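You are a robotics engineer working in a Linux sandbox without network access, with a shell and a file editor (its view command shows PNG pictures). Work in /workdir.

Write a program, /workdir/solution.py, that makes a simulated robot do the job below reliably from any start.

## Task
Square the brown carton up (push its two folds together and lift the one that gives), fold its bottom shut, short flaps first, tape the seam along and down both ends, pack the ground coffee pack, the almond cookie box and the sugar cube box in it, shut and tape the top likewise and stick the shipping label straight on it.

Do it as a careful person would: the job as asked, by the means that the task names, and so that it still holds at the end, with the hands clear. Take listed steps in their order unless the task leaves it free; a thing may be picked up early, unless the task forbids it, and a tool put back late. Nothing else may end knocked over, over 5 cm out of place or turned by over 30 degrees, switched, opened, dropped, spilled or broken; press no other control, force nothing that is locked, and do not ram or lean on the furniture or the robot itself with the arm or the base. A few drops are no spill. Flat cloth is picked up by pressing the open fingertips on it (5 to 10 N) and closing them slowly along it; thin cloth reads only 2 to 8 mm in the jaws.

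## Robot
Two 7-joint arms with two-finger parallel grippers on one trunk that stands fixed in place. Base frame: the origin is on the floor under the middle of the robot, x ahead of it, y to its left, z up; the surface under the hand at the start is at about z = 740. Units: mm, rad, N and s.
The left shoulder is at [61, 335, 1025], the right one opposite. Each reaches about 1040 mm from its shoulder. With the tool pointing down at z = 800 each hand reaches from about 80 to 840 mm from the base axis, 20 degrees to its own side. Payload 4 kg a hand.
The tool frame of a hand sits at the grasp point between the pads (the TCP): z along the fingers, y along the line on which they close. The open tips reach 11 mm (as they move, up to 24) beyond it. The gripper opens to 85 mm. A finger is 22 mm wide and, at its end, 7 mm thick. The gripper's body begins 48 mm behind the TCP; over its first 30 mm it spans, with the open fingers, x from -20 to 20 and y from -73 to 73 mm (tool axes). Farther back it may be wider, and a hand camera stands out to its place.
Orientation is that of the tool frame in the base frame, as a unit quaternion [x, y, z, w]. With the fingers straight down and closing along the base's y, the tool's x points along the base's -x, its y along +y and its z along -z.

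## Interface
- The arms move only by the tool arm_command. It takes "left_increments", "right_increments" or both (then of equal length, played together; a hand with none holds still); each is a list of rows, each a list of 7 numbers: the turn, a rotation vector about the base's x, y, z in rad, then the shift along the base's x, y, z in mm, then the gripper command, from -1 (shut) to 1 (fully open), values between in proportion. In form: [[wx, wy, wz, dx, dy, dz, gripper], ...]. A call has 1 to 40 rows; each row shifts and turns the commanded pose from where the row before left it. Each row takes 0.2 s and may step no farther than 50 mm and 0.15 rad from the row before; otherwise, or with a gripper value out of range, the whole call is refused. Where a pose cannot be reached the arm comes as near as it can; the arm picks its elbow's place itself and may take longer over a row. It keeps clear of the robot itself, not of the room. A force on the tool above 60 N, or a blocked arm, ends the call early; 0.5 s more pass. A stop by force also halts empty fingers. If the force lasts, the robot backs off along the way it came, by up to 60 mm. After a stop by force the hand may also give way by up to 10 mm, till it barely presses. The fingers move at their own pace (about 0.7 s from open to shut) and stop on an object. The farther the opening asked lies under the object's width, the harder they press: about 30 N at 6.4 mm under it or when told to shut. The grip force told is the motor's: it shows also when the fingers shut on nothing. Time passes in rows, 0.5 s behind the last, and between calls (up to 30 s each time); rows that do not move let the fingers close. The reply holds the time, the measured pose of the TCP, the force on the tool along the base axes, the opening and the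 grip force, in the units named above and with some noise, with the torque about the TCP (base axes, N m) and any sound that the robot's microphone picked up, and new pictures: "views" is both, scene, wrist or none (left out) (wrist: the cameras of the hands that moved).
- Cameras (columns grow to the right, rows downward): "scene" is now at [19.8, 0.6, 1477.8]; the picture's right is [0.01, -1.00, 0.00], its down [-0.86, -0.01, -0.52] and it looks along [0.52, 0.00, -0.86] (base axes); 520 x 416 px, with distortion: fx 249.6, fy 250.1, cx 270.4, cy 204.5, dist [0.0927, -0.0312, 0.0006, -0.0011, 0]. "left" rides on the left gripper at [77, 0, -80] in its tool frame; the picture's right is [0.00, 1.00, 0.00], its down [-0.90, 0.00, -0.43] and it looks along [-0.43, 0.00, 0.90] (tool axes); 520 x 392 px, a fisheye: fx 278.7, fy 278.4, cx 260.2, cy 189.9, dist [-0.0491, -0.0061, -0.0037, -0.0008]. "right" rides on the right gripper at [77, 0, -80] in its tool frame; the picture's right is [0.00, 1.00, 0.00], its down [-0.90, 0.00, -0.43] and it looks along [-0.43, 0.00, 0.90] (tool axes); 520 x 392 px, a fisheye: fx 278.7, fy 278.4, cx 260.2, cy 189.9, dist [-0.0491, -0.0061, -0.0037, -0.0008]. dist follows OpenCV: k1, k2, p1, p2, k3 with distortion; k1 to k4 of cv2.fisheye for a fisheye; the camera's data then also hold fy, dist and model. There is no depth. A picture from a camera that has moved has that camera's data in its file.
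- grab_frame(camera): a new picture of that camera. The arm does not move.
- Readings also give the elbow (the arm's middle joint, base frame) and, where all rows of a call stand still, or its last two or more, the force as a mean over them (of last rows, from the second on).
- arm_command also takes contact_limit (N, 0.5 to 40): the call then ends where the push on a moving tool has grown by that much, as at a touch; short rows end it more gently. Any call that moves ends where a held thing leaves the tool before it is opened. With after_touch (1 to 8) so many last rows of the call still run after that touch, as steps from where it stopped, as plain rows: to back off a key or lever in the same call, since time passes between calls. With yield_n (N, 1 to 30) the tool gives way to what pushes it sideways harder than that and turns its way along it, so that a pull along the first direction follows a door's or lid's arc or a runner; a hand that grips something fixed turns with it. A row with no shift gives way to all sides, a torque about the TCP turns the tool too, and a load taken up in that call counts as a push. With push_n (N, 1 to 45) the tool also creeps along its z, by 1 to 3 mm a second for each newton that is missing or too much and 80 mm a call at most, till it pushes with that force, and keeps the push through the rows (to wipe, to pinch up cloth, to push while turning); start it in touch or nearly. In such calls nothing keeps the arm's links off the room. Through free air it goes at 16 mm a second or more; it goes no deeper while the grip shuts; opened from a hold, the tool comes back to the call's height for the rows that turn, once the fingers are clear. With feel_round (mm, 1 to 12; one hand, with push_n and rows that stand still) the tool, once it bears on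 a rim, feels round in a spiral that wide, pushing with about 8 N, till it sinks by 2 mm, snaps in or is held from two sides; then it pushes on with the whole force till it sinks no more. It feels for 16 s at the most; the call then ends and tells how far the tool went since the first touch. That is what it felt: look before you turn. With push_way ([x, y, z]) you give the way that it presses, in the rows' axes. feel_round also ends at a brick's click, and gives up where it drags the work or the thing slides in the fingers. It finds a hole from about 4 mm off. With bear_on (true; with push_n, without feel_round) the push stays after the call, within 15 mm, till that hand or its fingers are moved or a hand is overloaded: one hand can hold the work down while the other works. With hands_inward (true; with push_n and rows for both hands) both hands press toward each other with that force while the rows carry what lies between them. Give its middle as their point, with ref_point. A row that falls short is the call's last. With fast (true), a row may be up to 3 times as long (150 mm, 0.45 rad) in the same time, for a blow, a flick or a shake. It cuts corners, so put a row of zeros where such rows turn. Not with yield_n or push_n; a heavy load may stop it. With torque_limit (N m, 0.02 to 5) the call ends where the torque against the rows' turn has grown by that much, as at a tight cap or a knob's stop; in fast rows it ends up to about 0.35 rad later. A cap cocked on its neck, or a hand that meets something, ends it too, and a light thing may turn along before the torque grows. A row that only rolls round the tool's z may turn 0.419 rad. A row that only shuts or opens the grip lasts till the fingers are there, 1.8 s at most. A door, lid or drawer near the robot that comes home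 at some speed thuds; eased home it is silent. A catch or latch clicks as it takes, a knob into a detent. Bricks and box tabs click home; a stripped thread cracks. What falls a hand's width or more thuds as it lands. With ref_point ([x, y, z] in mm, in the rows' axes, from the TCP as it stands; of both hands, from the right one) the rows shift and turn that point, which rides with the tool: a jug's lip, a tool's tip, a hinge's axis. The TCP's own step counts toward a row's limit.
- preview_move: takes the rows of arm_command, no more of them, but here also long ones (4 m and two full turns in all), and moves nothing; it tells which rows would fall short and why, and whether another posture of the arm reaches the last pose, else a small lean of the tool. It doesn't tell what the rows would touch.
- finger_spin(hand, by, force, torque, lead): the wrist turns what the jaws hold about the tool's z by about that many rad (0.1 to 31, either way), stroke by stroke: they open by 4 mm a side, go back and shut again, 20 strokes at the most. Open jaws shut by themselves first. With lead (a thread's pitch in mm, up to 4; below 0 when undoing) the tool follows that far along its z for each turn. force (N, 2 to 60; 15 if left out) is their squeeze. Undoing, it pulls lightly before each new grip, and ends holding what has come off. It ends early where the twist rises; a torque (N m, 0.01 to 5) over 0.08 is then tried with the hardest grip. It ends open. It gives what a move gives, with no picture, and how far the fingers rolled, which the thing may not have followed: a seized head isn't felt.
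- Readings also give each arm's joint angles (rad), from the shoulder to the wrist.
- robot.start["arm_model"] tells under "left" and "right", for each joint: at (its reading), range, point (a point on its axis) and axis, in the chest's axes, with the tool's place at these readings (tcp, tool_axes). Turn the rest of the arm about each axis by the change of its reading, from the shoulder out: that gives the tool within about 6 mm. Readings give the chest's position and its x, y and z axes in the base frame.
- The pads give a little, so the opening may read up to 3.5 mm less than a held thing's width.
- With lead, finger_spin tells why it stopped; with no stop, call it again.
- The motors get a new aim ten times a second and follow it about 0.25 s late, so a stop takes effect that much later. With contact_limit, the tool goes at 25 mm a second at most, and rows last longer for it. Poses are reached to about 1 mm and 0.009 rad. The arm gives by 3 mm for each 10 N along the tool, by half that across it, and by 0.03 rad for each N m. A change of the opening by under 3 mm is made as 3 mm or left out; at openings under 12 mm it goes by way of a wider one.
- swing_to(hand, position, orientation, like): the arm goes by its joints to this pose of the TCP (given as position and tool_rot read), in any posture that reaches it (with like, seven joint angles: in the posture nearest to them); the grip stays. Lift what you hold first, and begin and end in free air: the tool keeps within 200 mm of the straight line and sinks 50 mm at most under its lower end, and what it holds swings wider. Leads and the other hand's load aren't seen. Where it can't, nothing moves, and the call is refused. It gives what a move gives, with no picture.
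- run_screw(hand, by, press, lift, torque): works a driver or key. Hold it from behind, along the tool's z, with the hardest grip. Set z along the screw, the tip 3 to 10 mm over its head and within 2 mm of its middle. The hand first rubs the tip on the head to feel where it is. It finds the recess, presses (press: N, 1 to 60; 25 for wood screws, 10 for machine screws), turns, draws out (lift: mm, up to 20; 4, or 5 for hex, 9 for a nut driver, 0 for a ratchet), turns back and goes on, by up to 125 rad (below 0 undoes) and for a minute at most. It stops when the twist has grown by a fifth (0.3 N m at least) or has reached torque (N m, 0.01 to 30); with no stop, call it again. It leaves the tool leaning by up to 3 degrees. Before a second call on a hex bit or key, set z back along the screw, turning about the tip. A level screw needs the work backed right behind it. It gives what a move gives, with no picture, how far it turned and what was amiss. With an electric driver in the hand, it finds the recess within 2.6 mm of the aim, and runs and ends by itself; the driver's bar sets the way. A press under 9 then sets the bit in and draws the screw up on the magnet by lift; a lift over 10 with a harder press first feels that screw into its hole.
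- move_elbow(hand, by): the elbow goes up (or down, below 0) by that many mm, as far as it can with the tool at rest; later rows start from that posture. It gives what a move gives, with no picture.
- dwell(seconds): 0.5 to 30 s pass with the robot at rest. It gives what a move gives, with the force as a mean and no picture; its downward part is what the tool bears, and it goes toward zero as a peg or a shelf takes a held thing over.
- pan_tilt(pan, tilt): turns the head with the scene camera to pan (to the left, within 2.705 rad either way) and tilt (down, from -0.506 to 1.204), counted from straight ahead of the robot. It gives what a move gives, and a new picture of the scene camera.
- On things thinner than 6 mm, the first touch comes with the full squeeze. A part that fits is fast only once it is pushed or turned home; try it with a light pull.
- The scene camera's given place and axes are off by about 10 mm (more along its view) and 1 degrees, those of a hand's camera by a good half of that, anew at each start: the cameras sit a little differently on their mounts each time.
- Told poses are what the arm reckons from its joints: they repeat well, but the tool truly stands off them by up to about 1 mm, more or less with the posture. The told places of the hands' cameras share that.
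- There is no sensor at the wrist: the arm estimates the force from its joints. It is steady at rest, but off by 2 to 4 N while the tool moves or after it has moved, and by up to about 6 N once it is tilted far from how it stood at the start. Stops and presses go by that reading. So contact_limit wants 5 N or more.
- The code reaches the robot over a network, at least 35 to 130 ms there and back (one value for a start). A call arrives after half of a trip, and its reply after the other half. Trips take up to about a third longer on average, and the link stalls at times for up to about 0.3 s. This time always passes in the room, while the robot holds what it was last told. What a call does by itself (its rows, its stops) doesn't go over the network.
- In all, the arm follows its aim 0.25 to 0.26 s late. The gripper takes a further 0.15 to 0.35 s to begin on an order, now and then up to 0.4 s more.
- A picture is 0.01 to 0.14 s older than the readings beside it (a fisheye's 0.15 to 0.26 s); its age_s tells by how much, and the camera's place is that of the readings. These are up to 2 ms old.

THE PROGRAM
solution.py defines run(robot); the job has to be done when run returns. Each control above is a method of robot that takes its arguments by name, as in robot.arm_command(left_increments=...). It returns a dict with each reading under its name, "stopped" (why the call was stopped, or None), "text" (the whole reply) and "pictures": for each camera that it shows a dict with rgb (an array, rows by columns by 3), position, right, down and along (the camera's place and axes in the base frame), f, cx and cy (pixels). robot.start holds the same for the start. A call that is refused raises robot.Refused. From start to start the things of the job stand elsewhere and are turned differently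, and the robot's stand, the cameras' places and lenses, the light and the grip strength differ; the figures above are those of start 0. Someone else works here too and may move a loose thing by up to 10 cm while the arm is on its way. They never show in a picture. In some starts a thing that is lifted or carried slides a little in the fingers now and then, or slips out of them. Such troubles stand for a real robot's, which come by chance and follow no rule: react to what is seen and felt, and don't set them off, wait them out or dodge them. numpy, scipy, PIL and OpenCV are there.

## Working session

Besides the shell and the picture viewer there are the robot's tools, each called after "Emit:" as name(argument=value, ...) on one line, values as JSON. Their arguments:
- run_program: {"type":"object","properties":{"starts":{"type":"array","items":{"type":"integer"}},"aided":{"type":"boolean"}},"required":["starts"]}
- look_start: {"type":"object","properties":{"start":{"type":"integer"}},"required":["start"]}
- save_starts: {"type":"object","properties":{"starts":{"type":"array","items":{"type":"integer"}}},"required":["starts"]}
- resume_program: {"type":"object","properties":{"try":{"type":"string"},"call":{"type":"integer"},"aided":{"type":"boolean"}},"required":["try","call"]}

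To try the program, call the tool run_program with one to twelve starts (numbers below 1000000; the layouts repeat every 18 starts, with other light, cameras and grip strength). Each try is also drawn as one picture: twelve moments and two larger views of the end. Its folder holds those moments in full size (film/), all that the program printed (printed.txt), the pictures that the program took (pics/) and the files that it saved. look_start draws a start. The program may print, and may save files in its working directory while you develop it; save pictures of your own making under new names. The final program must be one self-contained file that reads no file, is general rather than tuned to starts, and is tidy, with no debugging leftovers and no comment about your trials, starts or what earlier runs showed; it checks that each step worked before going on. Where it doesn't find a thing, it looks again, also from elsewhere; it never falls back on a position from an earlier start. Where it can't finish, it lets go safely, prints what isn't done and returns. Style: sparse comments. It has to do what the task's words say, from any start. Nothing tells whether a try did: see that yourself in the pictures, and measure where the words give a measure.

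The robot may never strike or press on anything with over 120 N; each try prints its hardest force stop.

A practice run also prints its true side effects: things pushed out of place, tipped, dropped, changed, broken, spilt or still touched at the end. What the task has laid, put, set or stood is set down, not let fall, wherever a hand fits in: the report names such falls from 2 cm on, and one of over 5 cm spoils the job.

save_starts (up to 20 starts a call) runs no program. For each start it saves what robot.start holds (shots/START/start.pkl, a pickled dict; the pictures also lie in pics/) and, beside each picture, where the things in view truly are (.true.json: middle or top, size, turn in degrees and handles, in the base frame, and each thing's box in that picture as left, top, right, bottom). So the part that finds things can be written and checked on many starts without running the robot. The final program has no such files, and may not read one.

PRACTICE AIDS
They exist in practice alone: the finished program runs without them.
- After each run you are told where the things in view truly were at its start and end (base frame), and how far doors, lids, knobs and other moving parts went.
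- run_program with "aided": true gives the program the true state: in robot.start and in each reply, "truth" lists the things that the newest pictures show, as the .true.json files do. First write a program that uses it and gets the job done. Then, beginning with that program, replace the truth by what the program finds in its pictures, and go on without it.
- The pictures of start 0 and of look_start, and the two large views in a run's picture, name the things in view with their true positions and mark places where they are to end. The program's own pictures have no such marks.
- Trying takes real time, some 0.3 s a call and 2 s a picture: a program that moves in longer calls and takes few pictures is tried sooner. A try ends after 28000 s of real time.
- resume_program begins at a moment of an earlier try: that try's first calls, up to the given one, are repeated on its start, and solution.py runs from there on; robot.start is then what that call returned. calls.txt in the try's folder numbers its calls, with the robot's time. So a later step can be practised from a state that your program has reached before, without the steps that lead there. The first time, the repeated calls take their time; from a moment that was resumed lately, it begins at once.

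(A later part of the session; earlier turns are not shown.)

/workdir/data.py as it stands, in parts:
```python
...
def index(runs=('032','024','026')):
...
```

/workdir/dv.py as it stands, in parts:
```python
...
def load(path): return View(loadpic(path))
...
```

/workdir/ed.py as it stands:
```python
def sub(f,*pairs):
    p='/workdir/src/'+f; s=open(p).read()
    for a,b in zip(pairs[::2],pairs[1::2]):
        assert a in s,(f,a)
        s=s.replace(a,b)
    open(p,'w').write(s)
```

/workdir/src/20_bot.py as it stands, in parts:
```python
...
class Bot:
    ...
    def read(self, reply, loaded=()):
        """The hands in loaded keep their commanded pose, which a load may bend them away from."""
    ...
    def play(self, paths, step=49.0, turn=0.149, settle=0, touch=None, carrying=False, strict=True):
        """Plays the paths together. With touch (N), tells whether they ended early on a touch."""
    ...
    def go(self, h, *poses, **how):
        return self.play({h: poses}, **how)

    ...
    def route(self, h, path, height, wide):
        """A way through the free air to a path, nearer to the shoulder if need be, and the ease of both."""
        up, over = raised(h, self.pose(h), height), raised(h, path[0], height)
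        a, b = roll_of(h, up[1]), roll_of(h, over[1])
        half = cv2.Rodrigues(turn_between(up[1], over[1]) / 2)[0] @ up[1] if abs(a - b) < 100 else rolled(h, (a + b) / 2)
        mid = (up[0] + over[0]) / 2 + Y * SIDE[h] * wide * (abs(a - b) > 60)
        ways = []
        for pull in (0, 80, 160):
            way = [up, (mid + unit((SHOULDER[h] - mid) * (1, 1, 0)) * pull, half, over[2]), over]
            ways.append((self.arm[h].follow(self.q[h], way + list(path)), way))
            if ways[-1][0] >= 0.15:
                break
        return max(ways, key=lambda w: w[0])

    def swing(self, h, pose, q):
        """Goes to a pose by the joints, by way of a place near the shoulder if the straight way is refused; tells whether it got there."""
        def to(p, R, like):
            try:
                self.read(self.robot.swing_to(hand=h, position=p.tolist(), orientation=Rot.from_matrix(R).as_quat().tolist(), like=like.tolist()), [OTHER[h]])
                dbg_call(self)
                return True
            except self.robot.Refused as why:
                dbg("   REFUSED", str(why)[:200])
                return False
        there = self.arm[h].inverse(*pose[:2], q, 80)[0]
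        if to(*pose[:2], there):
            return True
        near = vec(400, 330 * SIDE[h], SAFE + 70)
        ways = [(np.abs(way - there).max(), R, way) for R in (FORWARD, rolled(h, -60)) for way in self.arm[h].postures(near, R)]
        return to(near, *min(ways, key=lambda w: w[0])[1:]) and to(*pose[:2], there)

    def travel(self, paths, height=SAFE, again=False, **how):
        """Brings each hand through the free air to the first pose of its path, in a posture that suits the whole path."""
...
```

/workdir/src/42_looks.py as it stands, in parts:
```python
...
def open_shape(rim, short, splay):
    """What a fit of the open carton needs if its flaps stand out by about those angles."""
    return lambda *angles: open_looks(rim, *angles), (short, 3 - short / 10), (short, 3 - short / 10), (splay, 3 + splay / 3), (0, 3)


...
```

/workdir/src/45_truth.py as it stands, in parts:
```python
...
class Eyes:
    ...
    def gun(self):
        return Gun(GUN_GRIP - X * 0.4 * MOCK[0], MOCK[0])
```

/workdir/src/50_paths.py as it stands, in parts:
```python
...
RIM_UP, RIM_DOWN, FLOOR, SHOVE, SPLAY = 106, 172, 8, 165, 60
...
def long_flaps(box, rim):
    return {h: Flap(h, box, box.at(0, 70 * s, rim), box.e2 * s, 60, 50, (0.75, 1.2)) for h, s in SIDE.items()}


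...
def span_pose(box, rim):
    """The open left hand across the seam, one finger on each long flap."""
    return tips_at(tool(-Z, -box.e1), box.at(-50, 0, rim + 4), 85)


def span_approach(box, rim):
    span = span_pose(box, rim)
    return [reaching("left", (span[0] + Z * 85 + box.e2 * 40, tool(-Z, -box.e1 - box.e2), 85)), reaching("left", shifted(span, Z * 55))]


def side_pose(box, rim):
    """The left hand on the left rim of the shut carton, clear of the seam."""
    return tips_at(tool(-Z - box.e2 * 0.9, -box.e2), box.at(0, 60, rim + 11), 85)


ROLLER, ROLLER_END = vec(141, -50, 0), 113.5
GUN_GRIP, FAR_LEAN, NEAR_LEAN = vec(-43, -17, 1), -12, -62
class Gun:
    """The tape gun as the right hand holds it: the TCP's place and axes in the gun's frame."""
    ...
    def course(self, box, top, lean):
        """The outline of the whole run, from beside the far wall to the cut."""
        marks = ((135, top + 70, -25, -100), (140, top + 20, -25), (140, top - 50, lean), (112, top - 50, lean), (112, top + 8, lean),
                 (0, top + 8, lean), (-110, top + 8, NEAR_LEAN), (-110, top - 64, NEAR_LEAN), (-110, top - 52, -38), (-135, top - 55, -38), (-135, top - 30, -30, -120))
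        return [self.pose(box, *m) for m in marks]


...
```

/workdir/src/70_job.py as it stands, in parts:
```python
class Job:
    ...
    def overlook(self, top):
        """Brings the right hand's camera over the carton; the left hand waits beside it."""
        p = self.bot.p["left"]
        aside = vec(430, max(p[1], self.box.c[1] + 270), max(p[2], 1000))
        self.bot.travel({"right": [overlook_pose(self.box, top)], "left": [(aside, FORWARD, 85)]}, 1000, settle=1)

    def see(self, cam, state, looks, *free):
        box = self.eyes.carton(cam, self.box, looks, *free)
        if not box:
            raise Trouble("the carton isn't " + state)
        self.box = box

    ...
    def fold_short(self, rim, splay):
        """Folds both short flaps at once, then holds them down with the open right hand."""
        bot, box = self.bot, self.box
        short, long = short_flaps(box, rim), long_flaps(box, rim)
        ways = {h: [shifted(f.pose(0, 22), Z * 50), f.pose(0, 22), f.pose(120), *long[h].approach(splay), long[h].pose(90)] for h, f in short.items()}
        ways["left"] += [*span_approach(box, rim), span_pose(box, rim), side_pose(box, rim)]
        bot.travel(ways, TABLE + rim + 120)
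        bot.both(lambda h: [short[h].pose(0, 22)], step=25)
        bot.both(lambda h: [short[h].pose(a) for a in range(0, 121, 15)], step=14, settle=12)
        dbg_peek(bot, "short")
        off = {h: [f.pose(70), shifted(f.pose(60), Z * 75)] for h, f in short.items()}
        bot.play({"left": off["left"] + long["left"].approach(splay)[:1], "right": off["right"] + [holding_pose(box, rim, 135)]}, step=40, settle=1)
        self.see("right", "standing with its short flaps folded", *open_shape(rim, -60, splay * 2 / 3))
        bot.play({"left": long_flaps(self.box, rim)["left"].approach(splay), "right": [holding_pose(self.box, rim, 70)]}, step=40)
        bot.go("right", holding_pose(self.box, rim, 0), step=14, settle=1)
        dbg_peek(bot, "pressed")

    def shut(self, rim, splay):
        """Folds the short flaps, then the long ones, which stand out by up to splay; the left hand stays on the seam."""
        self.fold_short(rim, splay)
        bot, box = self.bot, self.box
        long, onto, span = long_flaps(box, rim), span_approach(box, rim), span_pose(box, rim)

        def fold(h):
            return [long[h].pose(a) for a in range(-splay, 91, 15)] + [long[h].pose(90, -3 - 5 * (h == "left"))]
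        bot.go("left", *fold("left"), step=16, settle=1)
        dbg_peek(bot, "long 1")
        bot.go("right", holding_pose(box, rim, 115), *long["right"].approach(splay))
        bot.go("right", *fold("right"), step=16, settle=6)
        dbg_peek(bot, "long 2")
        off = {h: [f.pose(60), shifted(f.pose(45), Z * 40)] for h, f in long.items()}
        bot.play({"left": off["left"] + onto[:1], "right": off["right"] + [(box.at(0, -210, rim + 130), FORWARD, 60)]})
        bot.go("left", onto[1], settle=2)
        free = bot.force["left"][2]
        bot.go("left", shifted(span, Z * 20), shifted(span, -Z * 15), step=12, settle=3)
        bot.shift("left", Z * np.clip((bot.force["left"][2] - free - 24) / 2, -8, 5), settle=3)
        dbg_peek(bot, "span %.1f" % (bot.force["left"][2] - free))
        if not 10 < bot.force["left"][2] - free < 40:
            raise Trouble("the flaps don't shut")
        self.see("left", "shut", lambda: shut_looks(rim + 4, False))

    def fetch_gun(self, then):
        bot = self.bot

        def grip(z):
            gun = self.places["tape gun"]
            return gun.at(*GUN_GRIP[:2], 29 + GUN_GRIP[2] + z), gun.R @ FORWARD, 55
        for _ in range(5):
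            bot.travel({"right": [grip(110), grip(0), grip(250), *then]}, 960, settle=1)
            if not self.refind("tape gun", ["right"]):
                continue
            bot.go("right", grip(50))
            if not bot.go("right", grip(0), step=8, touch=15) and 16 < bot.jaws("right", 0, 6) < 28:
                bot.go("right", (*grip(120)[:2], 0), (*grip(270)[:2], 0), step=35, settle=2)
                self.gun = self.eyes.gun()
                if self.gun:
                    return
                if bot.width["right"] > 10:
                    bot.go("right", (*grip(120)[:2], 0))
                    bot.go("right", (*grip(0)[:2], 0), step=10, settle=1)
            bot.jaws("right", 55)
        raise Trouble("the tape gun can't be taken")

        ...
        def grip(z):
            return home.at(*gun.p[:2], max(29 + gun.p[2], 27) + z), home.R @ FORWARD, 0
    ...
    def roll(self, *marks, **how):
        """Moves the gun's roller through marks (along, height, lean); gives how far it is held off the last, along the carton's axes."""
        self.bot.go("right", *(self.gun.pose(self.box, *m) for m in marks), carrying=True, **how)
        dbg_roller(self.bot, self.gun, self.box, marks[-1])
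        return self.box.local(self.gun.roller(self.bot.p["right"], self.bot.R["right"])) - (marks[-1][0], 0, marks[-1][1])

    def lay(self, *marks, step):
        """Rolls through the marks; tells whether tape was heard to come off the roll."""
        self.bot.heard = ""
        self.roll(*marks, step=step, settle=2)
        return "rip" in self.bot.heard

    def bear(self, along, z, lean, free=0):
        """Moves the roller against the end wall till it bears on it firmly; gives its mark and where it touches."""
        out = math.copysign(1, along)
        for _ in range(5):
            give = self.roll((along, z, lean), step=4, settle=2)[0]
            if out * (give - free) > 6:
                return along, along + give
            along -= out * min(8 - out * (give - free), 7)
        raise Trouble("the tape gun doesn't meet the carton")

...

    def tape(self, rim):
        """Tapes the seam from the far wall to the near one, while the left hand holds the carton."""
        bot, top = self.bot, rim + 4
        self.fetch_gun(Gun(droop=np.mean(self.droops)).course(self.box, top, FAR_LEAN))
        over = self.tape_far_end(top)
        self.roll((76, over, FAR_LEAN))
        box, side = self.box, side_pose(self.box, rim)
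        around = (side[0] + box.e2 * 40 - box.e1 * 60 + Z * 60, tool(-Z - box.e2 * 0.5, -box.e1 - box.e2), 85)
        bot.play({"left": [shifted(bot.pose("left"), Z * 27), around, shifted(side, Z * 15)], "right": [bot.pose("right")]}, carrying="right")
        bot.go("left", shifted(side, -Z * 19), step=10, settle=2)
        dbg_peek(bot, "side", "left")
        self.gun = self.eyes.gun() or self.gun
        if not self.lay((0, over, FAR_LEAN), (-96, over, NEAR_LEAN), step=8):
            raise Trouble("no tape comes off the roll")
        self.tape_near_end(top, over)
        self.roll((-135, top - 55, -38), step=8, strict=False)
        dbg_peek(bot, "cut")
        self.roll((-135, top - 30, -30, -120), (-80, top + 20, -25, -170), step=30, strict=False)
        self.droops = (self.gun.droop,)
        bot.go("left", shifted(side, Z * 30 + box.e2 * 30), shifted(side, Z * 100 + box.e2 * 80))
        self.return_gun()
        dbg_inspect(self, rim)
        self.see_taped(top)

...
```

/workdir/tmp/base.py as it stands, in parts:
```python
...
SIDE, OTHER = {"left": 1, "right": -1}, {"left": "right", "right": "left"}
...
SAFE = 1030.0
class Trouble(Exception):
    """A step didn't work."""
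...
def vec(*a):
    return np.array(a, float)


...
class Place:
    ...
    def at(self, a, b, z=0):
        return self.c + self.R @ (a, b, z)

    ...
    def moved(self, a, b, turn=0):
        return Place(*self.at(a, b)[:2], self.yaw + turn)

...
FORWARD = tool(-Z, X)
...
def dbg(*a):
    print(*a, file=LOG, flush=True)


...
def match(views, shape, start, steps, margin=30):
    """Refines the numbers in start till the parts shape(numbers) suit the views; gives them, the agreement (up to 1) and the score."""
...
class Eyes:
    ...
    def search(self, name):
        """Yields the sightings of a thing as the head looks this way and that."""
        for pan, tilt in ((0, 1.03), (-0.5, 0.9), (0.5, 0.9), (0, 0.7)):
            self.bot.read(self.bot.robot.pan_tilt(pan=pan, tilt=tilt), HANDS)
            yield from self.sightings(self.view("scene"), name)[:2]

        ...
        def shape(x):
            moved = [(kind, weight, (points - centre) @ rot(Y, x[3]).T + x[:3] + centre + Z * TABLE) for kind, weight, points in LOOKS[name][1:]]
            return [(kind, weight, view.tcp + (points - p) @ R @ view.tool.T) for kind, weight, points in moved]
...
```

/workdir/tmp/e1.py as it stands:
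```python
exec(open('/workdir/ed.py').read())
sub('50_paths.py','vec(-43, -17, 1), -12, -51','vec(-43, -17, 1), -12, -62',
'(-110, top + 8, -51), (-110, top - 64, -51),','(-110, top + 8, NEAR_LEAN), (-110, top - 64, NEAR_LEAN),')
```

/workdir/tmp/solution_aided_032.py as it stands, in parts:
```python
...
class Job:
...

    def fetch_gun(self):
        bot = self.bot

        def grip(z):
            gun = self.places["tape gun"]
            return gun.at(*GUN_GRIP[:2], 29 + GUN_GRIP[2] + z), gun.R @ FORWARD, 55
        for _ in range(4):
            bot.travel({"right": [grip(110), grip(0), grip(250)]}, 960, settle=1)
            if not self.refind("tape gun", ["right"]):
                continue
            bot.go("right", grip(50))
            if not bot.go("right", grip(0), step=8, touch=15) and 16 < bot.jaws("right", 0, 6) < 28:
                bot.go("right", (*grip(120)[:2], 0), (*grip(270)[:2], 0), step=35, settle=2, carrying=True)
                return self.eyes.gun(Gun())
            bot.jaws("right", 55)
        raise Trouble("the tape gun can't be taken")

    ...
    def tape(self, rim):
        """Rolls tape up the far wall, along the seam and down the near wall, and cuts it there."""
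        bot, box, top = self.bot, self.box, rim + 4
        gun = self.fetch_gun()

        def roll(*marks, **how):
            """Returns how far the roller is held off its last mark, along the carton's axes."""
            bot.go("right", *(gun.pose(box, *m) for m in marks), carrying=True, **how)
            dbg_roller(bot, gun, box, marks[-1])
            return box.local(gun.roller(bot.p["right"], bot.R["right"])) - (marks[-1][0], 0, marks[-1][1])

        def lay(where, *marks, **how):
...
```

```bash
cd /workdir && grep -v "^        q" runs/041_start59/log.txt | sed -n '/^== 3/,/^== 4/p' | cut -c1-150; ls runs/041_start59/pics | tail -22 | tr '\n' ' '; cat mont.py
```

```text
== 3 folding the bottom  call 68 t=162 box 531 -203 13.7
#69 spread:1659 t=166 |l 505,-96,1043 F1,0,1 w30 |r 557,-310,1041 F0,-1,0 w30
#70 spread:1660 t=168 |l 517,-144,981 F1,-2,1 w30 |r 545,-261,982 F-1,-0,3 w30
#71 spread:1661 t=170 |l 504,-101,979 F3,-7,2 w30 |r 555,-302,978 F-1,7,3 w30
   T spread c=520,-140,861 yaw=-166.0 tilt=90 bb=-32 bt=2 bw=92 fb=-47 ft=6 lb=1 lw=88 rb=0 rt=0 rw=88
#73 spread:1663 t=172 |l 511,-122,1063 F2,1,-0 w30 |r 550,-282,1064 F-1,-2,1 w30
   posture right 0.15 -> 0.31 [-0.59  0.55 -1.5   1.39  0.66  1.52 -0.58]
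#74 see_open:1598 t=173 |l 511,-122,1063 F2,1,-0 w30 |r 550,-282,1064 F-2,-0,1 w30
#75 see_open:1598 t=176 |l 429,68,1062 F1,-1,-1 w85 |r 550,-282,1064 F0,-1,0 w30
#76 see_open:1598 t=179 |l 429,68,1062 F0,-1,-1 w85 |r 497,-211,1123 F-1,-1,1 w85
#77 see_open:1598 t=183 |l 429,68,1062 F-0,0,-2 w85 |r 497,-210,1124 F-2,-1,1 w85
#78 see_open:1598 t=184 |l 429,68,1062 F-0,0,-2 w85 |r 497,-211,1122 F-0,-0,-1 w85
   carton q 0.67 moved -0.1 -3.7 0.3 [ 2. -0. -2. 17.  2.] ERR -6.1 3.2 -0.0
   T seen c=521,-138,861 yaw=-166.0 tilt=90 bb=-13 bt=1 bw=93 fb=-22 ft=5 lb=1 lw=87 rb=0 rt=0 rw=87
#80 fold_short:1672 t=188 |l 403,-238,1027 F2,0,-2 w0 |r 660,-174,1028 F0,0,1 w0
#81 fold_short:1673 t=189 |l 403,-237,976 F4,-0,-0 w0 |r 661,-175,976 F0,0,-0 w0
#82 fold_short:1674 t=194 |l 479,-218,917 F1,1,3 w0 |r 585,-193,920 F-0,0,7 w0
   T short c=508,-142,861 yaw=-167.0 tilt=90 bb=-14 bw=93 fb=-22 ft=6 lb=116 lt=0 lw=87 rb=107 rt=0 rw=87
#84 fold_short:1677 t=196 |l 498,-64,1026 F3,-0,-3 w60 |r 541,-243,1033 F-1,-1,0 w85
   carton q 0.81 moved -12.8 -2.8 -0.8 [  3. -49. -70.  19.   6.] ERR -4.1 1.0 0.2
   T seen c=508,-142,861 yaw=-167.0 tilt=90 bb=-13 bt=1 bw=93 fb=-22 ft=6 lb=64 lt=0 lw=87 rb=59 rt=0 rw=87
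#86 fold_short:1679 t=198 |l 490,-83,955 F3,1,1 w60 |r 528,-249,968 F-0,-1,1 w85
#87 fold_short:1680 t=200 |l 491,-84,956 F3,2,-1 w60 |r 528,-249,900 F-1,-2,7 w85
   T pressed c=508,-142,861 yaw=-167.0 tilt=90 bb=-13 bt=1 bw=93 fb=-22 lb=111 lt=0 lw=87 rb=110 rt=0 rw=87
#89 shut:1691 t=203 |l 514,-180,935 F5,-2,6 w60 |r 528,-247,899 F-1,1,5 w85
   T long 1 c=512,-156,861 yaw=-167.0 tilt=90 bb=-13 bt=8 bw=93 fb=86 ft=7 lb=111 lw=87 rb=111 rt=0 rw=87
#91 shut:1693 t=206 |l 513,-180,934 F4,0,4 w60 |r 549,-340,954 F-2,0,2 w60
#92 shut:1694 t=210 |l 513,-178,931 F4,2,1 w60 |r 528,-246,937 F0,-2,9 w61
   T long 2 c=506,-132,858 yaw=-167.0 tilt=89 bb=83 bt=0 bw=92 fb=90 ft=17 lb=90 lw=88 rb=90 rt=0 rw=88
#94 shut:1697 t=213 |l 463,-184,1012 F0,0,-2 w85 |r 568,-416,1041 F-1,-1,1 w60
#95 shut:1698 t=215 |l 472,-224,981 F3,1,-2 w85 |r 568,-416,1041 F-1,-0,1 w60
#96 shut:1700 t=218 |l 471,-226,925 F0,-1,14 w86 |r 568,-416,1041 F-1,0,1 w60
#97 shut:1701 t=219 |l 471,-226,924 F-1,1,19 w87 |r 568,-416,1041 F-1,0,1 w60
   T span 20.7 c=506,-129,861 yaw=-168.0 tilt=90 bb=75 bt=1 bw=92 fb=90 ft=7 lb=90 lw=88 rb=90 rt=0 rw=88
   carton q 0.68 moved -9.7 12.1 -1.5 [3.] ERR 1.8 -1.5 11.7
   T seen c=506,-129,861 yaw=-168.0 tilt=90 bb=75 bt=1 bw=92 fb=90 ft=7 lb=90 lw=88 rb=90 rt=0 rw=88
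== 4 taping the bottom  call 99 t=219 box 508 -202 11.7
113_scene.json 113_scene.png 118_scene.json 118_scene.png 119_left.json 119_left.png 121_right.json 121_right.png 127_right.json 127_right.png 130_right.json 130_right.png 140_left.json 140_left.png 141_right.json 141_right.png 145_scene.json 145_scene.png 146_left.json 146_left.png 147_right.json 147_right.png import sys,glob,cv2,numpy as np
run=sys.argv[1]; names=sys.argv[2:]
ims=[]
for n in names:
    crop=None
    if ':' in n: n,c=n.split(':'); crop=[int(x) for x in c.split(',')]
    im=cv2.imread(glob.glob(f'/workdir/runs/{run}/pics/{n}*.png')[0])
    if crop: im=im[crop[1]:crop[3],crop[0]:crop[2]]
    s=330/im.shape[0]; ims.append(cv2.resize(im,None,fx=s,fy=s,interpolation=cv2.INTER_CUBIC if s>1 else cv2.INTER_AREA)[:330])
rows=[np.hstack(ims[i:i+3]) for i in range(0,len(ims),3)]
W=max(r.shape[1] for r in rows)
cv2.imwrite('/workdir/tmp/m.png',np.vstack([np.pad(r,((0,0),(0,W-r.shape[1]),(0,0))) for r in rows]))
```

```bash
cd /workdir && ls runs/041_start59/pics/*.png | xargs -n1 basename | tr '\n' ' '; python3 - <<'E'
import json
for l in open('/workdir/runs/041_start59/seen.jsonl'):
    d=json.loads(l)
    if d['call']>66: print(d['call'],d['tag'],d['cam'],end=' | ')
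E
```

```text
000_left.png 000_right.png 000_scene.png 008_left.png 009_right.png 010_scene.png 013_left.png 015_left.png 018_left.png 020_left.png 024_right.png 026_right.png 030_left.png 031_right.png 037_left.png 038_right.png 042_left.png 043_right.png 050_scene.png 053_scene.png 056_scene.png 058_scene.png 062_scene.png 064_right.png 078_scene.png 080_scene.png 085_right.png 090_scene.png 098_right.png 103_scene.png 105_right.png 108_scene.png 110_scene.png 113_scene.png 118_scene.png 119_left.png 121_right.png 127_right.png 130_right.png 140_left.png 141_right.png 145_scene.png 146_left.png 147_right.png 68 carton<see_open<stand right | 72 peek spread scene | 79 carton<see_open<spread right | 83 peek short scene | 85 carton<fold_short<shut right | 88 peek pressed scene | 90 peek long 1 scene | 93 peek long 2 scene | 98 peek span 20.7 scene | 99 carton<shut left | 101 find tape gun<refind<fetch_gun right | 106 gun<fetch_gun<tape right | 109 gun<tape_far_end<tape right | 118 peek side left | 119 gun<tape right | 122 peek failed scene | 123 peek failed left | 124 peek failed right | 
```

```bash
cd /workdir && python3 mont.py 041_start59 108_s:170,60,400,260 110_s:170,60,400,260 113_s:170,60,400,260 118_s:170,60,400,260 119_left 130_right
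```

```text
(no output)
```

View /workdir/tmp/m.png

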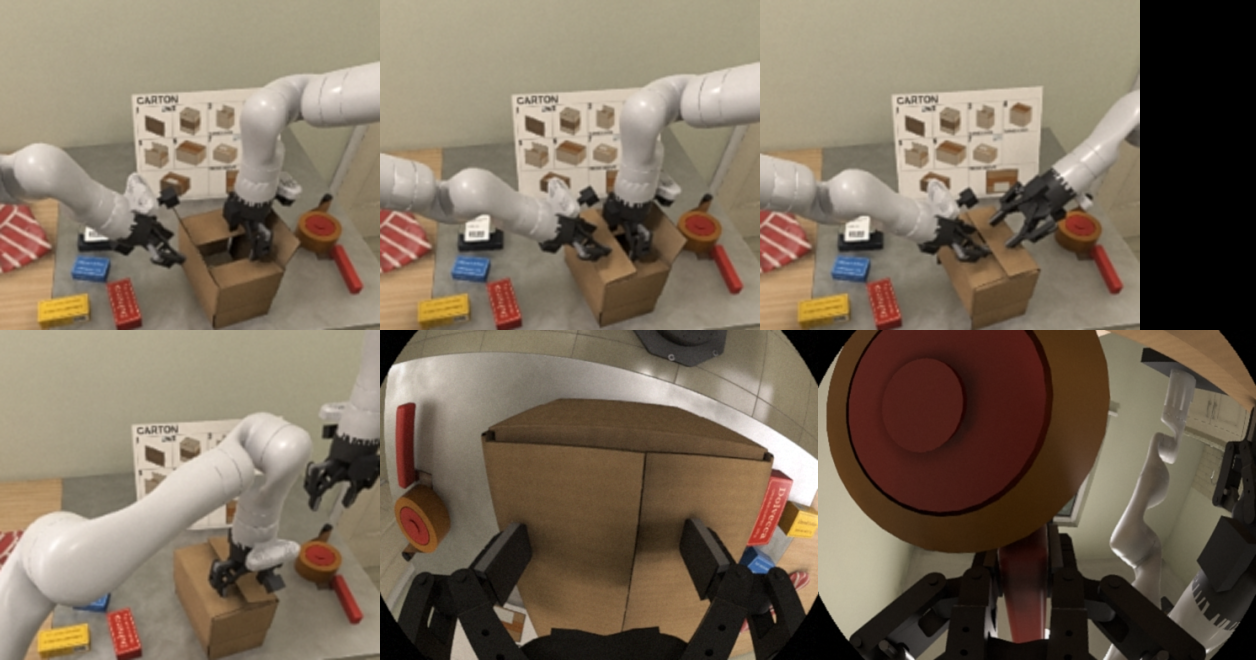

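```bash
cd /workdir && cat src/10_arm.py && grep -n "def open_shape" -B32 -A22 src/42_looks.py && grep -A3 -E "^#9[5-9] |^#10[0-3] " runs/041_start55/log.txt | grep -E "^#|q " | cut -c1-200 | head -14
```

```text
class Arm:
    """Kinematics of one arm, in the base frame."""

    def __init__(self, start, hand):
        m = start["arm_model"][hand]
        axes, chest = np.array(start["chest axes"], float).T, vec(*start["chest position"])
        self.side = SIDE[hand]
        self.at, self.range = vec(*m["at"]), np.array(m["range"])
        self.point = np.array(m["point"]) @ axes.T + chest
        self.axis = np.array([unit(axes @ a) for a in m["axis"]])
        self.tcp = axes @ m["tcp"] + chest
        self.R = Rot.from_matrix(axes @ np.array(m["tool_axes"]).T).as_matrix()
        self.K = np.array([np.cross(np.eye(3), a) for a in self.axis])
        self.KK = self.K @ self.K

    def forward(self, q):
        d = (q - self.at)[:, None, None]
        turns = np.eye(3) + np.sin(d) * self.K + (1 - np.cos(d)) * self.KK
        R, t, points, axes = np.eye(3), np.zeros(3), np.zeros((7, 3)), np.zeros((7, 3))
        for i in range(7):
            points[i], axes[i] = R @ self.point[i] + t, R @ self.axis[i]
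            R = R @ turns[i]
            t = points[i] - R @ self.point[i]
        return R @ self.tcp + t, R @ self.R, points, axes

    def inverse(self, p, R, q, rounds=40, fixed=None):
        q = np.array(q, float)
        for _ in range(rounds):
            tcp, Rq, points, axes = self.forward(q)
            e = np.concatenate([(p - tcp) / 300, cv2.Rodrigues(R @ Rq.T)[0][:, 0]])
            if e @ e < 2e-5:
                return q, True
            arm = (tcp - points) / 300
            J = np.hstack([axes[:, [1, 2, 0]] * arm[:, [2, 0, 1]] - axes[:, [2, 0, 1]] * arm[:, [1, 2, 0]], axes]).T
            if fixed is not None:
                J[:, fixed] = 0
            dq = J.T @ np.linalg.solve(J @ J.T + 1e-3 * np.eye(6), e)
            q = np.clip(q + dq * min(1, 0.4 / max(np.abs(dq).max(), 1e-9)), self.range[:, 0], self.range[:, 1])
        return q, False

    def ease(self, q):
        """How far a posture is from the joints' ends, a straight wrist or shoulder, the table and the other arm."""
        tcp, _, (*_, elbow, _, _, _), _ = self.forward(q)
        room = np.minimum(q - self.range[:, 0], self.range[:, 1] - q) * [1, 1, 1, 3, 1, 2, 1]
        return min(room.min(), 0.25 + 0.6 * abs(q[5]), 0.04 + 0.55 * max(q[1], 0), (elbow[2] - 900) / 250,
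                   (self.side * elbow[1] - min(110, self.side * tcp[1] + 140)) / 200)

    def follow(self, q, poses, floor=-1.0):
        """The least ease along a path that starts in posture q."""
        p, R = self.forward(q)[:2]
        worst = 9.0
        for p1, R1, *_ in poses:
            a = turn_between(R, R1)
            n = int(max(norm(p1 - p) / 90, norm(a) / 0.3)) + 1
            for k in range(1, n + 1):
                q, ok = self.inverse(p + (p1 - p) * k / n, cv2.Rodrigues(a * k / n)[0] @ R, q, 8)
                worst = min(worst, self.ease(q)) if ok else -1.0
                if worst <= floor:
                    return worst
            p, R = p1, R1
        return worst

    def postures(self, p, R):
        """Postures that reach a pose, for several places of the elbow and both ways of the wrist."""
        for q3 in (-0.6, -0.3, -0.9, 0.0, -1.2, 0.3, -1.5):
            for q5, q7 in ((0, 0), (0, 2), (0, -2), (-1.8, 0), (1.8, 0), (-1.8, 2), (-1.8, -2)):
                q, ok = self.inverse(p, R, [-0.1, 0.7, q3, 1.7, q5, 1.1, q7], 25, fixed=2)
                if ok:
                    other = q * [1, 1, 1, 1, 1, -1, 1]
                    other[[4, 6]] -= math.pi * np.sign(q[[4, 6]])
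                    yield from (q, other)
                    break

    def best(self, poses, near=None):
        """The ease and the first posture of the easiest way along a path, with a usual wrist and a posture like near preferred."""
        top, choice = -1.0, None
        for q in self.postures(*poses[0][:2]):
            share = (0.3 if q[5] < 0 else 1) * (1 if near is None else 1 - 0.06 * np.abs(q - near).max())
            ease = min(self.follow(q, poses, top / share if top > 0 else top), 0.5)
            score = ease * share if ease > 0 else ease
            if score > top:
                top, choice = score, q
        return top, choice
14-
15-
16-COLOUR = dict(zip(GOODS, ("red", "yellow", "blue")))
17-LOOKS = {
18-    "flat carton": [halo("brown", (341, 241), 5, 70.5), ("brown", 1, block(-99, 240, -120.5, 120.5, 2, 10)),
19-                    *(("ink", 6, block(37, 42, 52 * s, 120 * s, 11, 11)) for s in (1, -1))],
20-    "tape gun": [("red", 1, block(-152, -26, -27.5, -6.5, 14, 44)), ("orange", 1, drum(36, 10, 54, 5, 53, 24)), ("red", 1, drum(36, 10, 37, 54, 54, 24))],
21-    "label": [halo("black", (110, 120), 15, 30), ("black", 1, block(-25, 85, -60, 60, 0, 18)), ("black", 1, block(-15, 39, -45, 45, 0, 72)),
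22-              ("any", 0, block(-15, 39, -45, 45, 75, 75)), ("white", 1, block(-50, 50, -29, 29, 75, 75))],
23-    "leaflet": [*(on_leaflet(-0.5, up, 0, 85, 410) for up in (47, 132, 217)), *(on_leaflet(1, 217, b, 55, 48) for b in (150, 50, -50, -150)),
24-                *(on_leaflet(1, 132, b, 50, 66) for b in (150, 50, -50)), *(on_leaflet(1, 47, b, 55, 85) for b in (100, -100))],
25-    **{name: goods_looks(COLOUR[name], *size) for name, size in GOODS.items()},
26-}
27-YAWS = {name: range(-72, 73, 8) if name in ("label", "leaflet") else range(0, 180 if name in GOODS else 360, 10) for name in LOOKS}
28-
29-
30-def tube_looks(lean=8):
31-    """The squared carton lying on a short wall; it leans to the left."""
32-    walls = block(-121, 121, -73, 73, 0, 208 * cosd(lean))
33-    return [halo("brown", (242, 146 + 208 * sind(lean)), 200), ("brown", 1, walls + np.outer(walls[:, 2] - 103, Y * sind(lean)))]
34-
35-
36-def open_looks(rim, far, near, splay, skew):
37-    """The open carton; its short flaps stand out by the angles far and near, its long ones by splay, give or take skew."""
38-    parts = [("brown", 1, block(-104, 104, -74, 74, rim - 60, rim - 2))]
39-    for out, angle in zip((X, -X, Y, -Y), (far, near, splay + skew, splay - skew)):
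40-        half, away, z = (68, 102, rim - 4) if out[0] else (99, 72, rim)
41-        axes = np.array([np.cross(Z, out), out * cosd(angle) - Z * sind(angle), Z * cosd(angle) + out * sind(angle)])
42-        parts.append(("brown", 1, block(-half, half, -2, 2, 0, 70) @ axes + out * away + Z * z))
43-    return parts
44-
45-
46:def open_shape(rim, short, splay):
47-    """What a fit of the open carton needs if its flaps stand out by about those angles."""
48-    return lambda *angles: open_looks(rim, *angles), (short, 3 - short / 10), (short, 3 - short / 10), (splay, 3 + splay / 3), (0, 3)
49-
50-
51-def shut_looks(top, taped):
52-    """The shut carton; its seam is a dark line or lies under tape."""
53-    seam = ("orange", 0.5, block(-104, 104, -24, 24, top, top)) if taped else ("ink", 8, block(-98, 98, -0.8, 0.8, top, top))
54-    return [halo("brown", (208, 148), top, 0, 12), ("any", 0, block(-108, 108, -78, 78, 0, top - 60)), ("brown", 1, block(-104, 104, -74, 74, top - 90, top)), seam]
55-
56-
57-def label_looks(z):
58-    return [halo("white", (100, 58), z, 0, 10), ("white", 1, block(-50, 50, -29, 29, z, z)), ("white", 0.2, block(-45, 45, -25, 25, z, z))]
59-
60-
61-def placed(parts, place, shear=0):
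62-    return [(kind, weight, place.put(points + np.outer(points[:, 1], X * sind(shear)))) for kind, weight, points in parts]
63-
64-
65-def match(views, shape, start, steps, margin=30):
66-    """Refines the numbers in start till the parts shape(numbers) suit the views; gives them, the agreement (up to 1) and the score."""
67-    start, steps = np.asarray(start, float), np.asarray(steps, float)
68-    around = (np.vstack([points for _, _, points in shape(start)])[:, None] + margin * block(-1, 1, -1, 1, 0, 0)).reshape(-1, 3)
#96 fetch_gun:1714 t=220 |l 422,-228,922 F-1,0,21 w88 |r 386,-605,880 F0,1,1 w55
        q 0.80,1.07,-0.78,0.66,0.67,1.56,1.59 e322,72,1229 g8 | -1.36,0.74,-1.06,1.80,0.74,1.06,0.13 e111,-606,1339 g0
   found tape gun 426 -581 6.8 q 0.81 ERR 1.3 0.0 0.8
#98 fetch_gun:1717 t=222 |l 422,-228,922 F-1,1,21 w88 |r 386,-602,820 F0,1,1 w55
        q 0.80,1.07,-0.78,0.66,0.67,1.56,1.59 e322,72,1229 g7 | -1.30,0.83,-0.96,1.87,0.85,0.93,0.04 e134,-627,1314 g0
#99 fetch_gun:1718 t=224 |l 422,-228,922 F-0,0,21 w88 |r 385,-603,770 F0,1,0 w55
        q 0.80,1.07,-0.78,0.66,0.67,1.56,1.59 e322,72,1229 g7 | -1.25,0.90,-0.86,1.90,0.95,0.82,-0.02 e157,-642,1290 g0
#100 fetch_gun:1718 t=227 |l 422,-228,922 F-0,0,21 w88 |r 385,-602,770 F0,1,0 w22
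        q 0.80,1.07,-0.78,0.66,0.67,1.56,1.59 e322,72,1229 g8 | -1.24,0.90,-0.86,1.90,0.95,0.82,-0.03 e158,-641,1291 g42
#101 fetch_gun:1719 t=230 |l 422,-228,922 F-1,0,21 w88 |r 385,-602,1040 F1,1,-3 w22
        q 0.80,1.07,-0.78,0.66,0.67,1.56,1.59 e322,72,1229 g8 | -1.43,0.56,-1.23,1.50,0.53,1.46,0.30 e81,-548,1384 g42
   gun droop -0.4 q 0.86 [-41.4 -18.    1.5] TRUE 0.0 [-41.1 -17.4   1.3]
#103 tape_far_end:1768 t=232 |l 422,-228,922 F-0,0,21 w88 |r 386,-602,1090 F1,1,-5 w22
        q 0.80,1.07,-0.78,0.66,0.67,1.56,1.59 e322,72,1229 g8 | -1.42,0.52,-1.23,1.37,0.49,1.58,0.36 e80,-533,1393 g42
```

```bash
cd /workdir && cat > insp.py <<'E'
import sys,json,glob,re,cv2,numpy as np
ims=[]
for run in sys.argv[1:]:
    pics=sorted(p for p in glob.glob(f'/workdir/runs/{run}/pics/*.png') if not p.split('/')[-1].startswith('000'))
    seen=[json.loads(l) for l in open(f'/workdir/runs/{run}/seen.jsonl')]
    row=[]
    for d,p in zip(seen,pics):
        if d['tag']=='peek inspect':
            im=cv2.imread(p)[40:340,110:410].copy(); cv2.putText(im,run[4:],(2,14),0,0.5,(255,255,255),1); row.append(im)
    if row: ims.append(np.hstack(row))
W=max(r.shape[1] for r in ims)
cv2.imwrite('/workdir/tmp/m.png',np.vstack([np.pad(r,((0,0),(0,W-r.shape[1]),(0,0))) for r in ims]))
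E
python3 insp.py 041_start6 041_start9 2>&1 | tail -1; grep -c . runs/041_start6/seen.jsonl; ls runs/041_start6/pics/*.png | wc -l
```

```text
94
97
```

View /workdir/tmp/m.png

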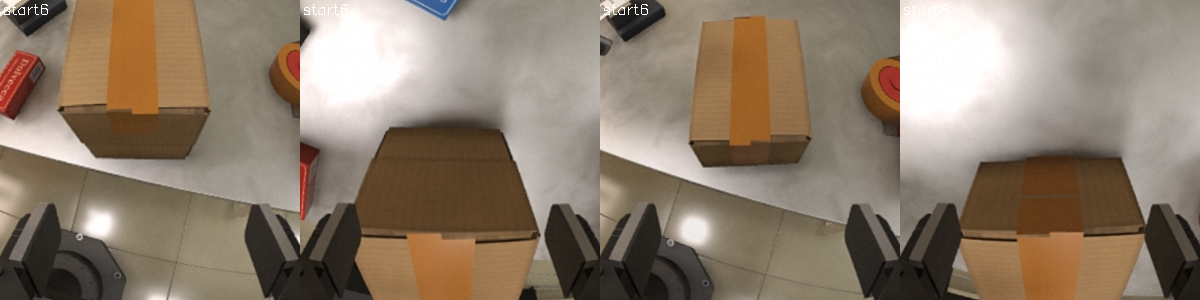

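```bash
cd /workdir && python3 - <<'E'
import cv2,numpy as np
im=cv2.imread('tmp/m.png')
a=[im[85:175,60:215],im[115:185,680:820],im[140:250,950:1150]]
a=[cv2.resize(x,None,fx=420/x.shape[1],fy=420/x.shape[1],interpolation=cv2.INTER_CUBIC) for x in a]
a=[np.clip(np.pad(x,((0,250-x.shape[0]),(0,0),(0,0)))*1.7,0,255).astype(np.uint8) for x in a]
cv2.imwrite('tmp/m2.png',np.hstack(a))
E
for r in runs/03[0-5]_start* runs/02[5-9]_start*; do [ -f $r/log.txt ] && grep -v "^        q" $r/log.txt | awk -v r=$r '/^== /{k=$2} /tape_near_end|bear/{ if (match($0,/heard=.*/)) s[k]=s[k] " " $2 ":" substr($0,RSTART+6)} END{if (s[9]!="") print substr(r,6), "| 4:", s[4], "| 9:", s[9]}' | sed -e 's/tape_near_end:[0-9]*//g' -e 's/bear:[0-9]*/B/g' -e 's/, /+/g'; done | tail -14
```

```text
(no output)
```

View /workdir/tmp/m2.png

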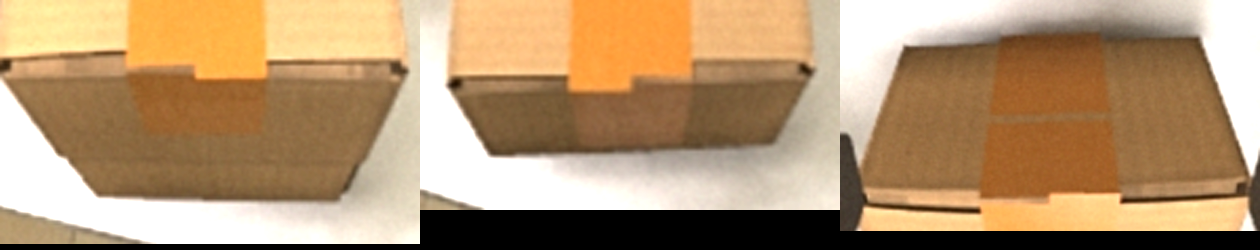

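```bash
cd /workdir && ls runs | sed 's/_start.*//' | uniq -c | tail -22 | tr '\n' ' '; python3 - <<'E'
import glob,re
for r in sorted(glob.glob('/workdir/runs/0[23]*_start*'))[-70:]:
    try: L=[l for l in open(r+'/log.txt') if not l.startswith('        q')]
    except: continue
    k=None; out={}
    for i,l in enumerate(L):
        if l.startswith('== '): k=l.split()[1]
        if l.startswith('   roller') and k in('4','9'):
            m=re.match(r'\s+roller (\S+) \S+ (\S+) lean (\S+)\s+aim (\S+) (\S+)',l); a,z,le,aa,az=map(float,m.groups())
            h=re.search(r'heard=([a-z, ]*)',L[i-1]); top=176 if k=='4' else 110
            if h and (a<-100): out.setdefault(k,[]).append('%d/%d:%s'%(top-z,-le,h[1].strip().replace(', ','+').replace('rip','r').replace('snap','S')))
    if '9' in out: print(r[-11:],'|',' '.join(out.get('4',[])),'|',' '.join(out['9']))
E
```

```text
      1 020       1 021       3 022       3 023       3 024       1 025       2 026       1 027       1 028       1 029       1 030       1 031      11 032       6 033      12 034       2 035       1 036       1 037       1 038       1 039       1 040       4 041 /032_start1 | 7/50:r 8/50:r 37/49:r 58/40:S | 6/50:r 37/50:r 64/50:r+S+r
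032_start12 | 12/49:r 39/49:r 67/49:r 60/40:S | 6/50:r 63/50:r+S+r
032_start13 | 7/50:r 7/49:r 37/49:r 64/49:r 58/40:S | 8/49:r 38/49:r 64/49:r+S+r
032_start15 | 8/49:r 37/49:r 63/49:r 57/40:S | 35/50:r 62/50:r+S+r
/032_start2 | 9/49:r 37/49:r 64/49:r 58/40:S | 58/41:S
/032_start6 | 59/41:S | 7/50:r 36/50:r 63/50:r+S+r
```

```bash
cd /workdir && ls runs/00[1-6]*/pics/*.png | wc -l; ls tmp/*.png | head -40 | tr '\n' ' '; ls -la start0/ start0/pics | head -20; python3 - <<'E'
import glob,json,numpy as np,cv2
best=[]
for f in glob.glob('/workdir/runs/0[0-4]*_start*/pics/*_[lr]*.json'):
    try: d=json.load(open(f))
    except: continue
    d=d.get('camera',d)
    if 'position' not in d: continue
    p=np.array(d['position']);a=np.array(d['along'])
    if a[0]>0.75 and p[0]>450: best.append((round(a[0],2),p.round().tolist(),f[14:]))
best.sort(key=lambda b:-b[1][0]); print(len(best)); print(*best[:6],sep='\n')
E
```

```text
83
tmp/a.png tmp/b.png tmp/c.png tmp/m.png tmp/m2.png tmp/m3.png start0/:
total 12
drwxr-xr-x  3 agent agent 4096 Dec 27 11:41 .
drwxr-xr-x 10 agent agent 4096 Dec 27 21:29 ..
drwxr-xr-x  2 agent agent 4096 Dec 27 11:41 pics

start0/pics:
total 896
drwxr-xr-x 2 agent agent   4096 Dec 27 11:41 .
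drwxr-xr-x 3 agent agent   4096 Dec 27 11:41 ..
-rw-r--r-- 1 agent agent    272 Jan  1  1970 000_left.json
-rw-r--r-- 1 agent agent 279378 Jan  1  1970 000_left.png
-rw-r--r-- 1 agent agent    273 Jan  1  1970 000_right.json
-rw-r--r-- 1 agent agent 295216 Jan  1  1970 000_right.png
-rw-r--r-- 1 agent agent    268 Jan  1  1970 000_scene.json
-rw-r--r-- 1 agent agent 314277 Jan  1  1970 000_scene.png
2
(np.float64(0.76), [543.0, -335.0, 911.0], '034_start62/pics/063_left.json')
(np.float64(0.81), [540.0, -183.0, 1051.0], '002_start0/pics/002_right.json')
```

View /workdir/runs/002_start0/pics/002_right.png

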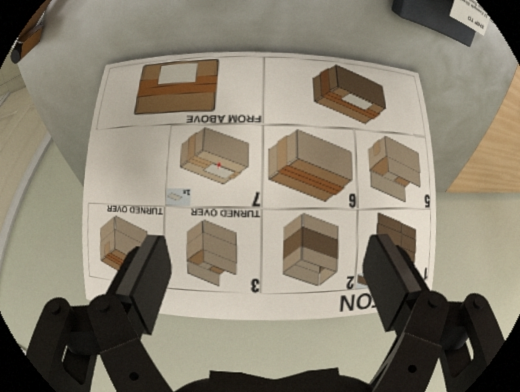

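```bash
cd /workdir && python3 - <<'E'
import cv2,numpy as np
im=cv2.imread('runs/002_start0/pics/002_right.png')[50:290,85:435][::-1,::-1]
cv2.imwrite('tmp/m.png',cv2.resize(im,None,fx=3,fy=3,interpolation=cv2.INTER_CUBIC))
E
```

```text
(no output)
```

View /workdir/tmp/m.png

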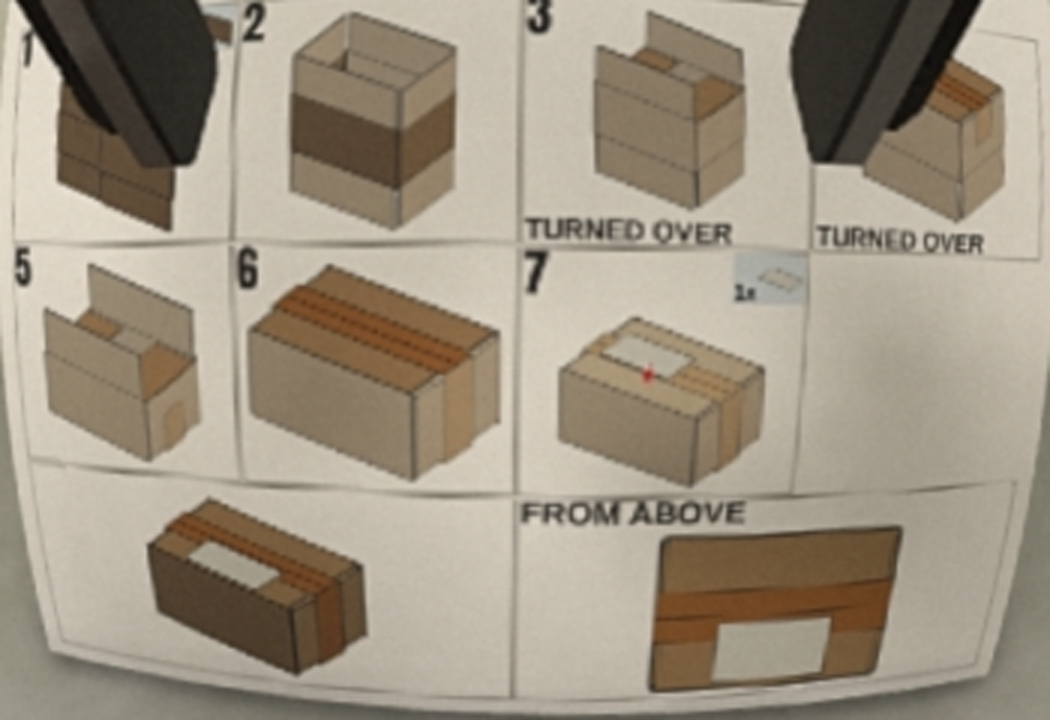

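```bash
cd /workdir && python3 - <<'E'
exec(open('/workdir/ed.py').read())
s=open('src/70_job.py').read()
a=s.index('    def bear(self'); b=s.index('    def tape(self, rim)')
new='''    def bear(self, along, z, lean):
        """Moves the roller against the end wall till the tape is heard to stick, or the jaws begin to give; gives its mark and where it touches."""
        out, shut = math.copysign(1, along), self.bot.width["right"]
        self.bot.heard = ""
        for _ in range(14):
            give = out * self.roll((along, z, lean), step=4, settle=2)[0]
            if "rip" in self.bot.heard or give > 11 or self.bot.width["right"] > shut + 1.5:
                return along, along + out * give
            along -= out * (1.5 if give > 2.5 else 3)
        raise Trouble("the tape gun doesn't meet the carton")

    def tape_far_end(self, top):
        """Sticks the tape to the far wall and rolls it up onto the top; gives the roller's height there."""
        self.bot.travel({"right": self.gun.course(self.box, top, FAR_LEAN)}, carrying=True)
        self.roll((142, top + 20, FAR_LEAN), (132, top - TAIL, FAR_LEAN), step=30, settle=2)
        self.gun = self.eyes.gun() or self.gun
        far, touch = self.bear(116, top - TAIL, FAR_LEAN)
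        self.box, far = self.box.moved(touch - ROLLER_END, 0), far - touch + ROLLER_END - 1.5
        over = top + (6 if top > RIM_DOWN else 3)
        for z in range(TAIL - 5, 3, -5): dbg("   leg", self.lay((far, top - z, FAR_LEAN), step=6))
        heard = self.lay((far, top - 3, FAR_LEAN), step=6)
        heard |= self.lay((far, top, FAR_LEAN), (far - 2, over - 2, FAR_LEAN), (far - 6, over, FAR_LEAN), (80, over, FAR_LEAN), step=4)
        return over + np.clip(self.roll((78, over, FAR_LEAN), settle=1)[2] - 4.5, -4, 4)

    def tape_near_end(self, top, over):
        """Rolls the tape round the edge and down the near wall, and tilts the gun till its blade cuts."""
        self.roll((-105, over, NEAR_LEAN), (-113, over - 1, NEAR_LEAN), (-117, top - 2, NEAR_LEAN), (-117, top - 6, NEAR_LEAN), step=3, settle=2)
        near, _ = self.bear(-113, top - 6, NEAR_LEAN)
        near += 0.5
        for z in range(11, TAIL + 1, 5):
            self.lay((near, top - z, NEAR_LEAN), step=5)
        for push, lean in ((0, -52), (0, -47), (0, -43), (0, -39), (2, -35), (4, -32)):
            self.roll((near + push, top - TAIL, lean), step=6, settle=2)
            if "snap" in self.bot.heard:
                return
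        raise Trouble("the tape isn't cut")

'''
open('src/70_job.py','w').write(s[:a]+new+s[b:])
sub('70_job.py','self.fetch_gun(Gun(droop=np.mean(self.droops)).course(self.box, top, FAR_LEAN))','self.fetch_gun()',
 'def fetch_gun(self, then):','def fetch_gun(self):','grip(250), *then]}','grip(250)]}',
 'self.roll((-135, top - 55, -38), step=8, strict=False)','self.roll((-135, top - TAIL, -38), step=8, strict=False)',
 '''        bot.play({"left": off["left"] + onto[:1], "right": off["right"] + [(box.at(0, -210, rim + 130), FORWARD, 60)]})
        bot.go("left", onto[1], settle=2)
''','''        bot.play(off)
        self.overlook(rim + 45)
        self.see("right", "standing with its flaps folded", *open_shape(rim, -88, -53))
        self.hold_seam(rim)

    def hold_seam(self, rim):
        """Presses both long flaps shut with the left hand, which stays there."""
        bot, box = self.bot, self.box
        onto, span = span_approach(box, rim), span_pose(box, rim)
        bot.travel({"right": [(box.at(0, -230, rim + 150), FORWARD, 60)]})
        bot.travel({"left": [*onto, span, side_pose(box, rim)]}, 1000)
        bot.go("left", onto[1], settle=2)
''','long, onto, span = long_flaps(box, rim), span_approach(box, rim), span_pose(box, rim)','long = long_flaps(box, rim)',
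 '''        ways["left"] += [*span_approach(box, rim), span_pose(box, rim), side_pose(box, rim)]\n''','')
sub('50_paths.py','ROLLER, ROLLER_END = vec(141, -50, 0), 113.5','ROLLER, ROLLER_END, TAIL = vec(141, -50, 0), 113.5, 46',
 '(140, top - 50, lean), (112, top - 50, lean)','(140, top - TAIL, lean), (112, top - TAIL, lean)',
 '(-110, top - 64, NEAR_LEAN), (-110, top - 52, -38), (-135, top - 55, -38)','(-110, top - TAIL, NEAR_LEAN), (-110, top - TAIL, -38), (-135, top - TAIL, -38)')
sub('20_bot.py','for pull in (0, 80, 160):','for pull in (0, 80, -80, 160, -160):',
 'nearer to the shoulder if need be','nearer to the shoulder or farther from it if need be',
 'near = vec(400, 330 * SIDE[h], SAFE + 70)','near = vec(430, SIDE[h] * max(330, SIDE[h] * self.p[OTHER[h]][1] + 280), SAFE + 70)')
sub('42_looks.py','(splay, 3 + splay / 3), (0, 3)','(splay, 3 + abs(splay) / 3), (0, 3)')
E
grep -n "class Eyes" -A40 src/45_truth.py | head -50; python3 mk.py inspect
```

```text
26:class Eyes:
27-    """Stand-in that takes the pictures but reads the truth."""
28-
29-    def __init__(self, bot):
30-        self.bot = bot
31-
32-    def survey(self):
33-        T = {**KNOWN["K"][str(START[0] % 18)], **{t["name"]: t for t in self.bot.robot.start["truth"]}}
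34-        self.first = {n: true_place(n, T) for n in BULK if n != "open carton"}
35-        return dict(self.first)
36-
37-    def align(self, places):
38-        return self.first["leaflet"]
39-
40-    def find(self, name, guess, cams):
41-        return guess
42-
43-    def carton(self, cam, guess, *a):
44-        return guess
45-
46-    def slip(self, h, name):
47-        return 0 * Z, 0
48-
49-    def packed(self, *a):
50-        return True
51-
52-    taped = packed
53-
54-    def label(self, guess, z):
55-        return guess
56-
57-    def gun(self):
58-        return Gun(GUN_GRIP - X * 0.4 * MOCK[0], MOCK[0])
2011 lines
```

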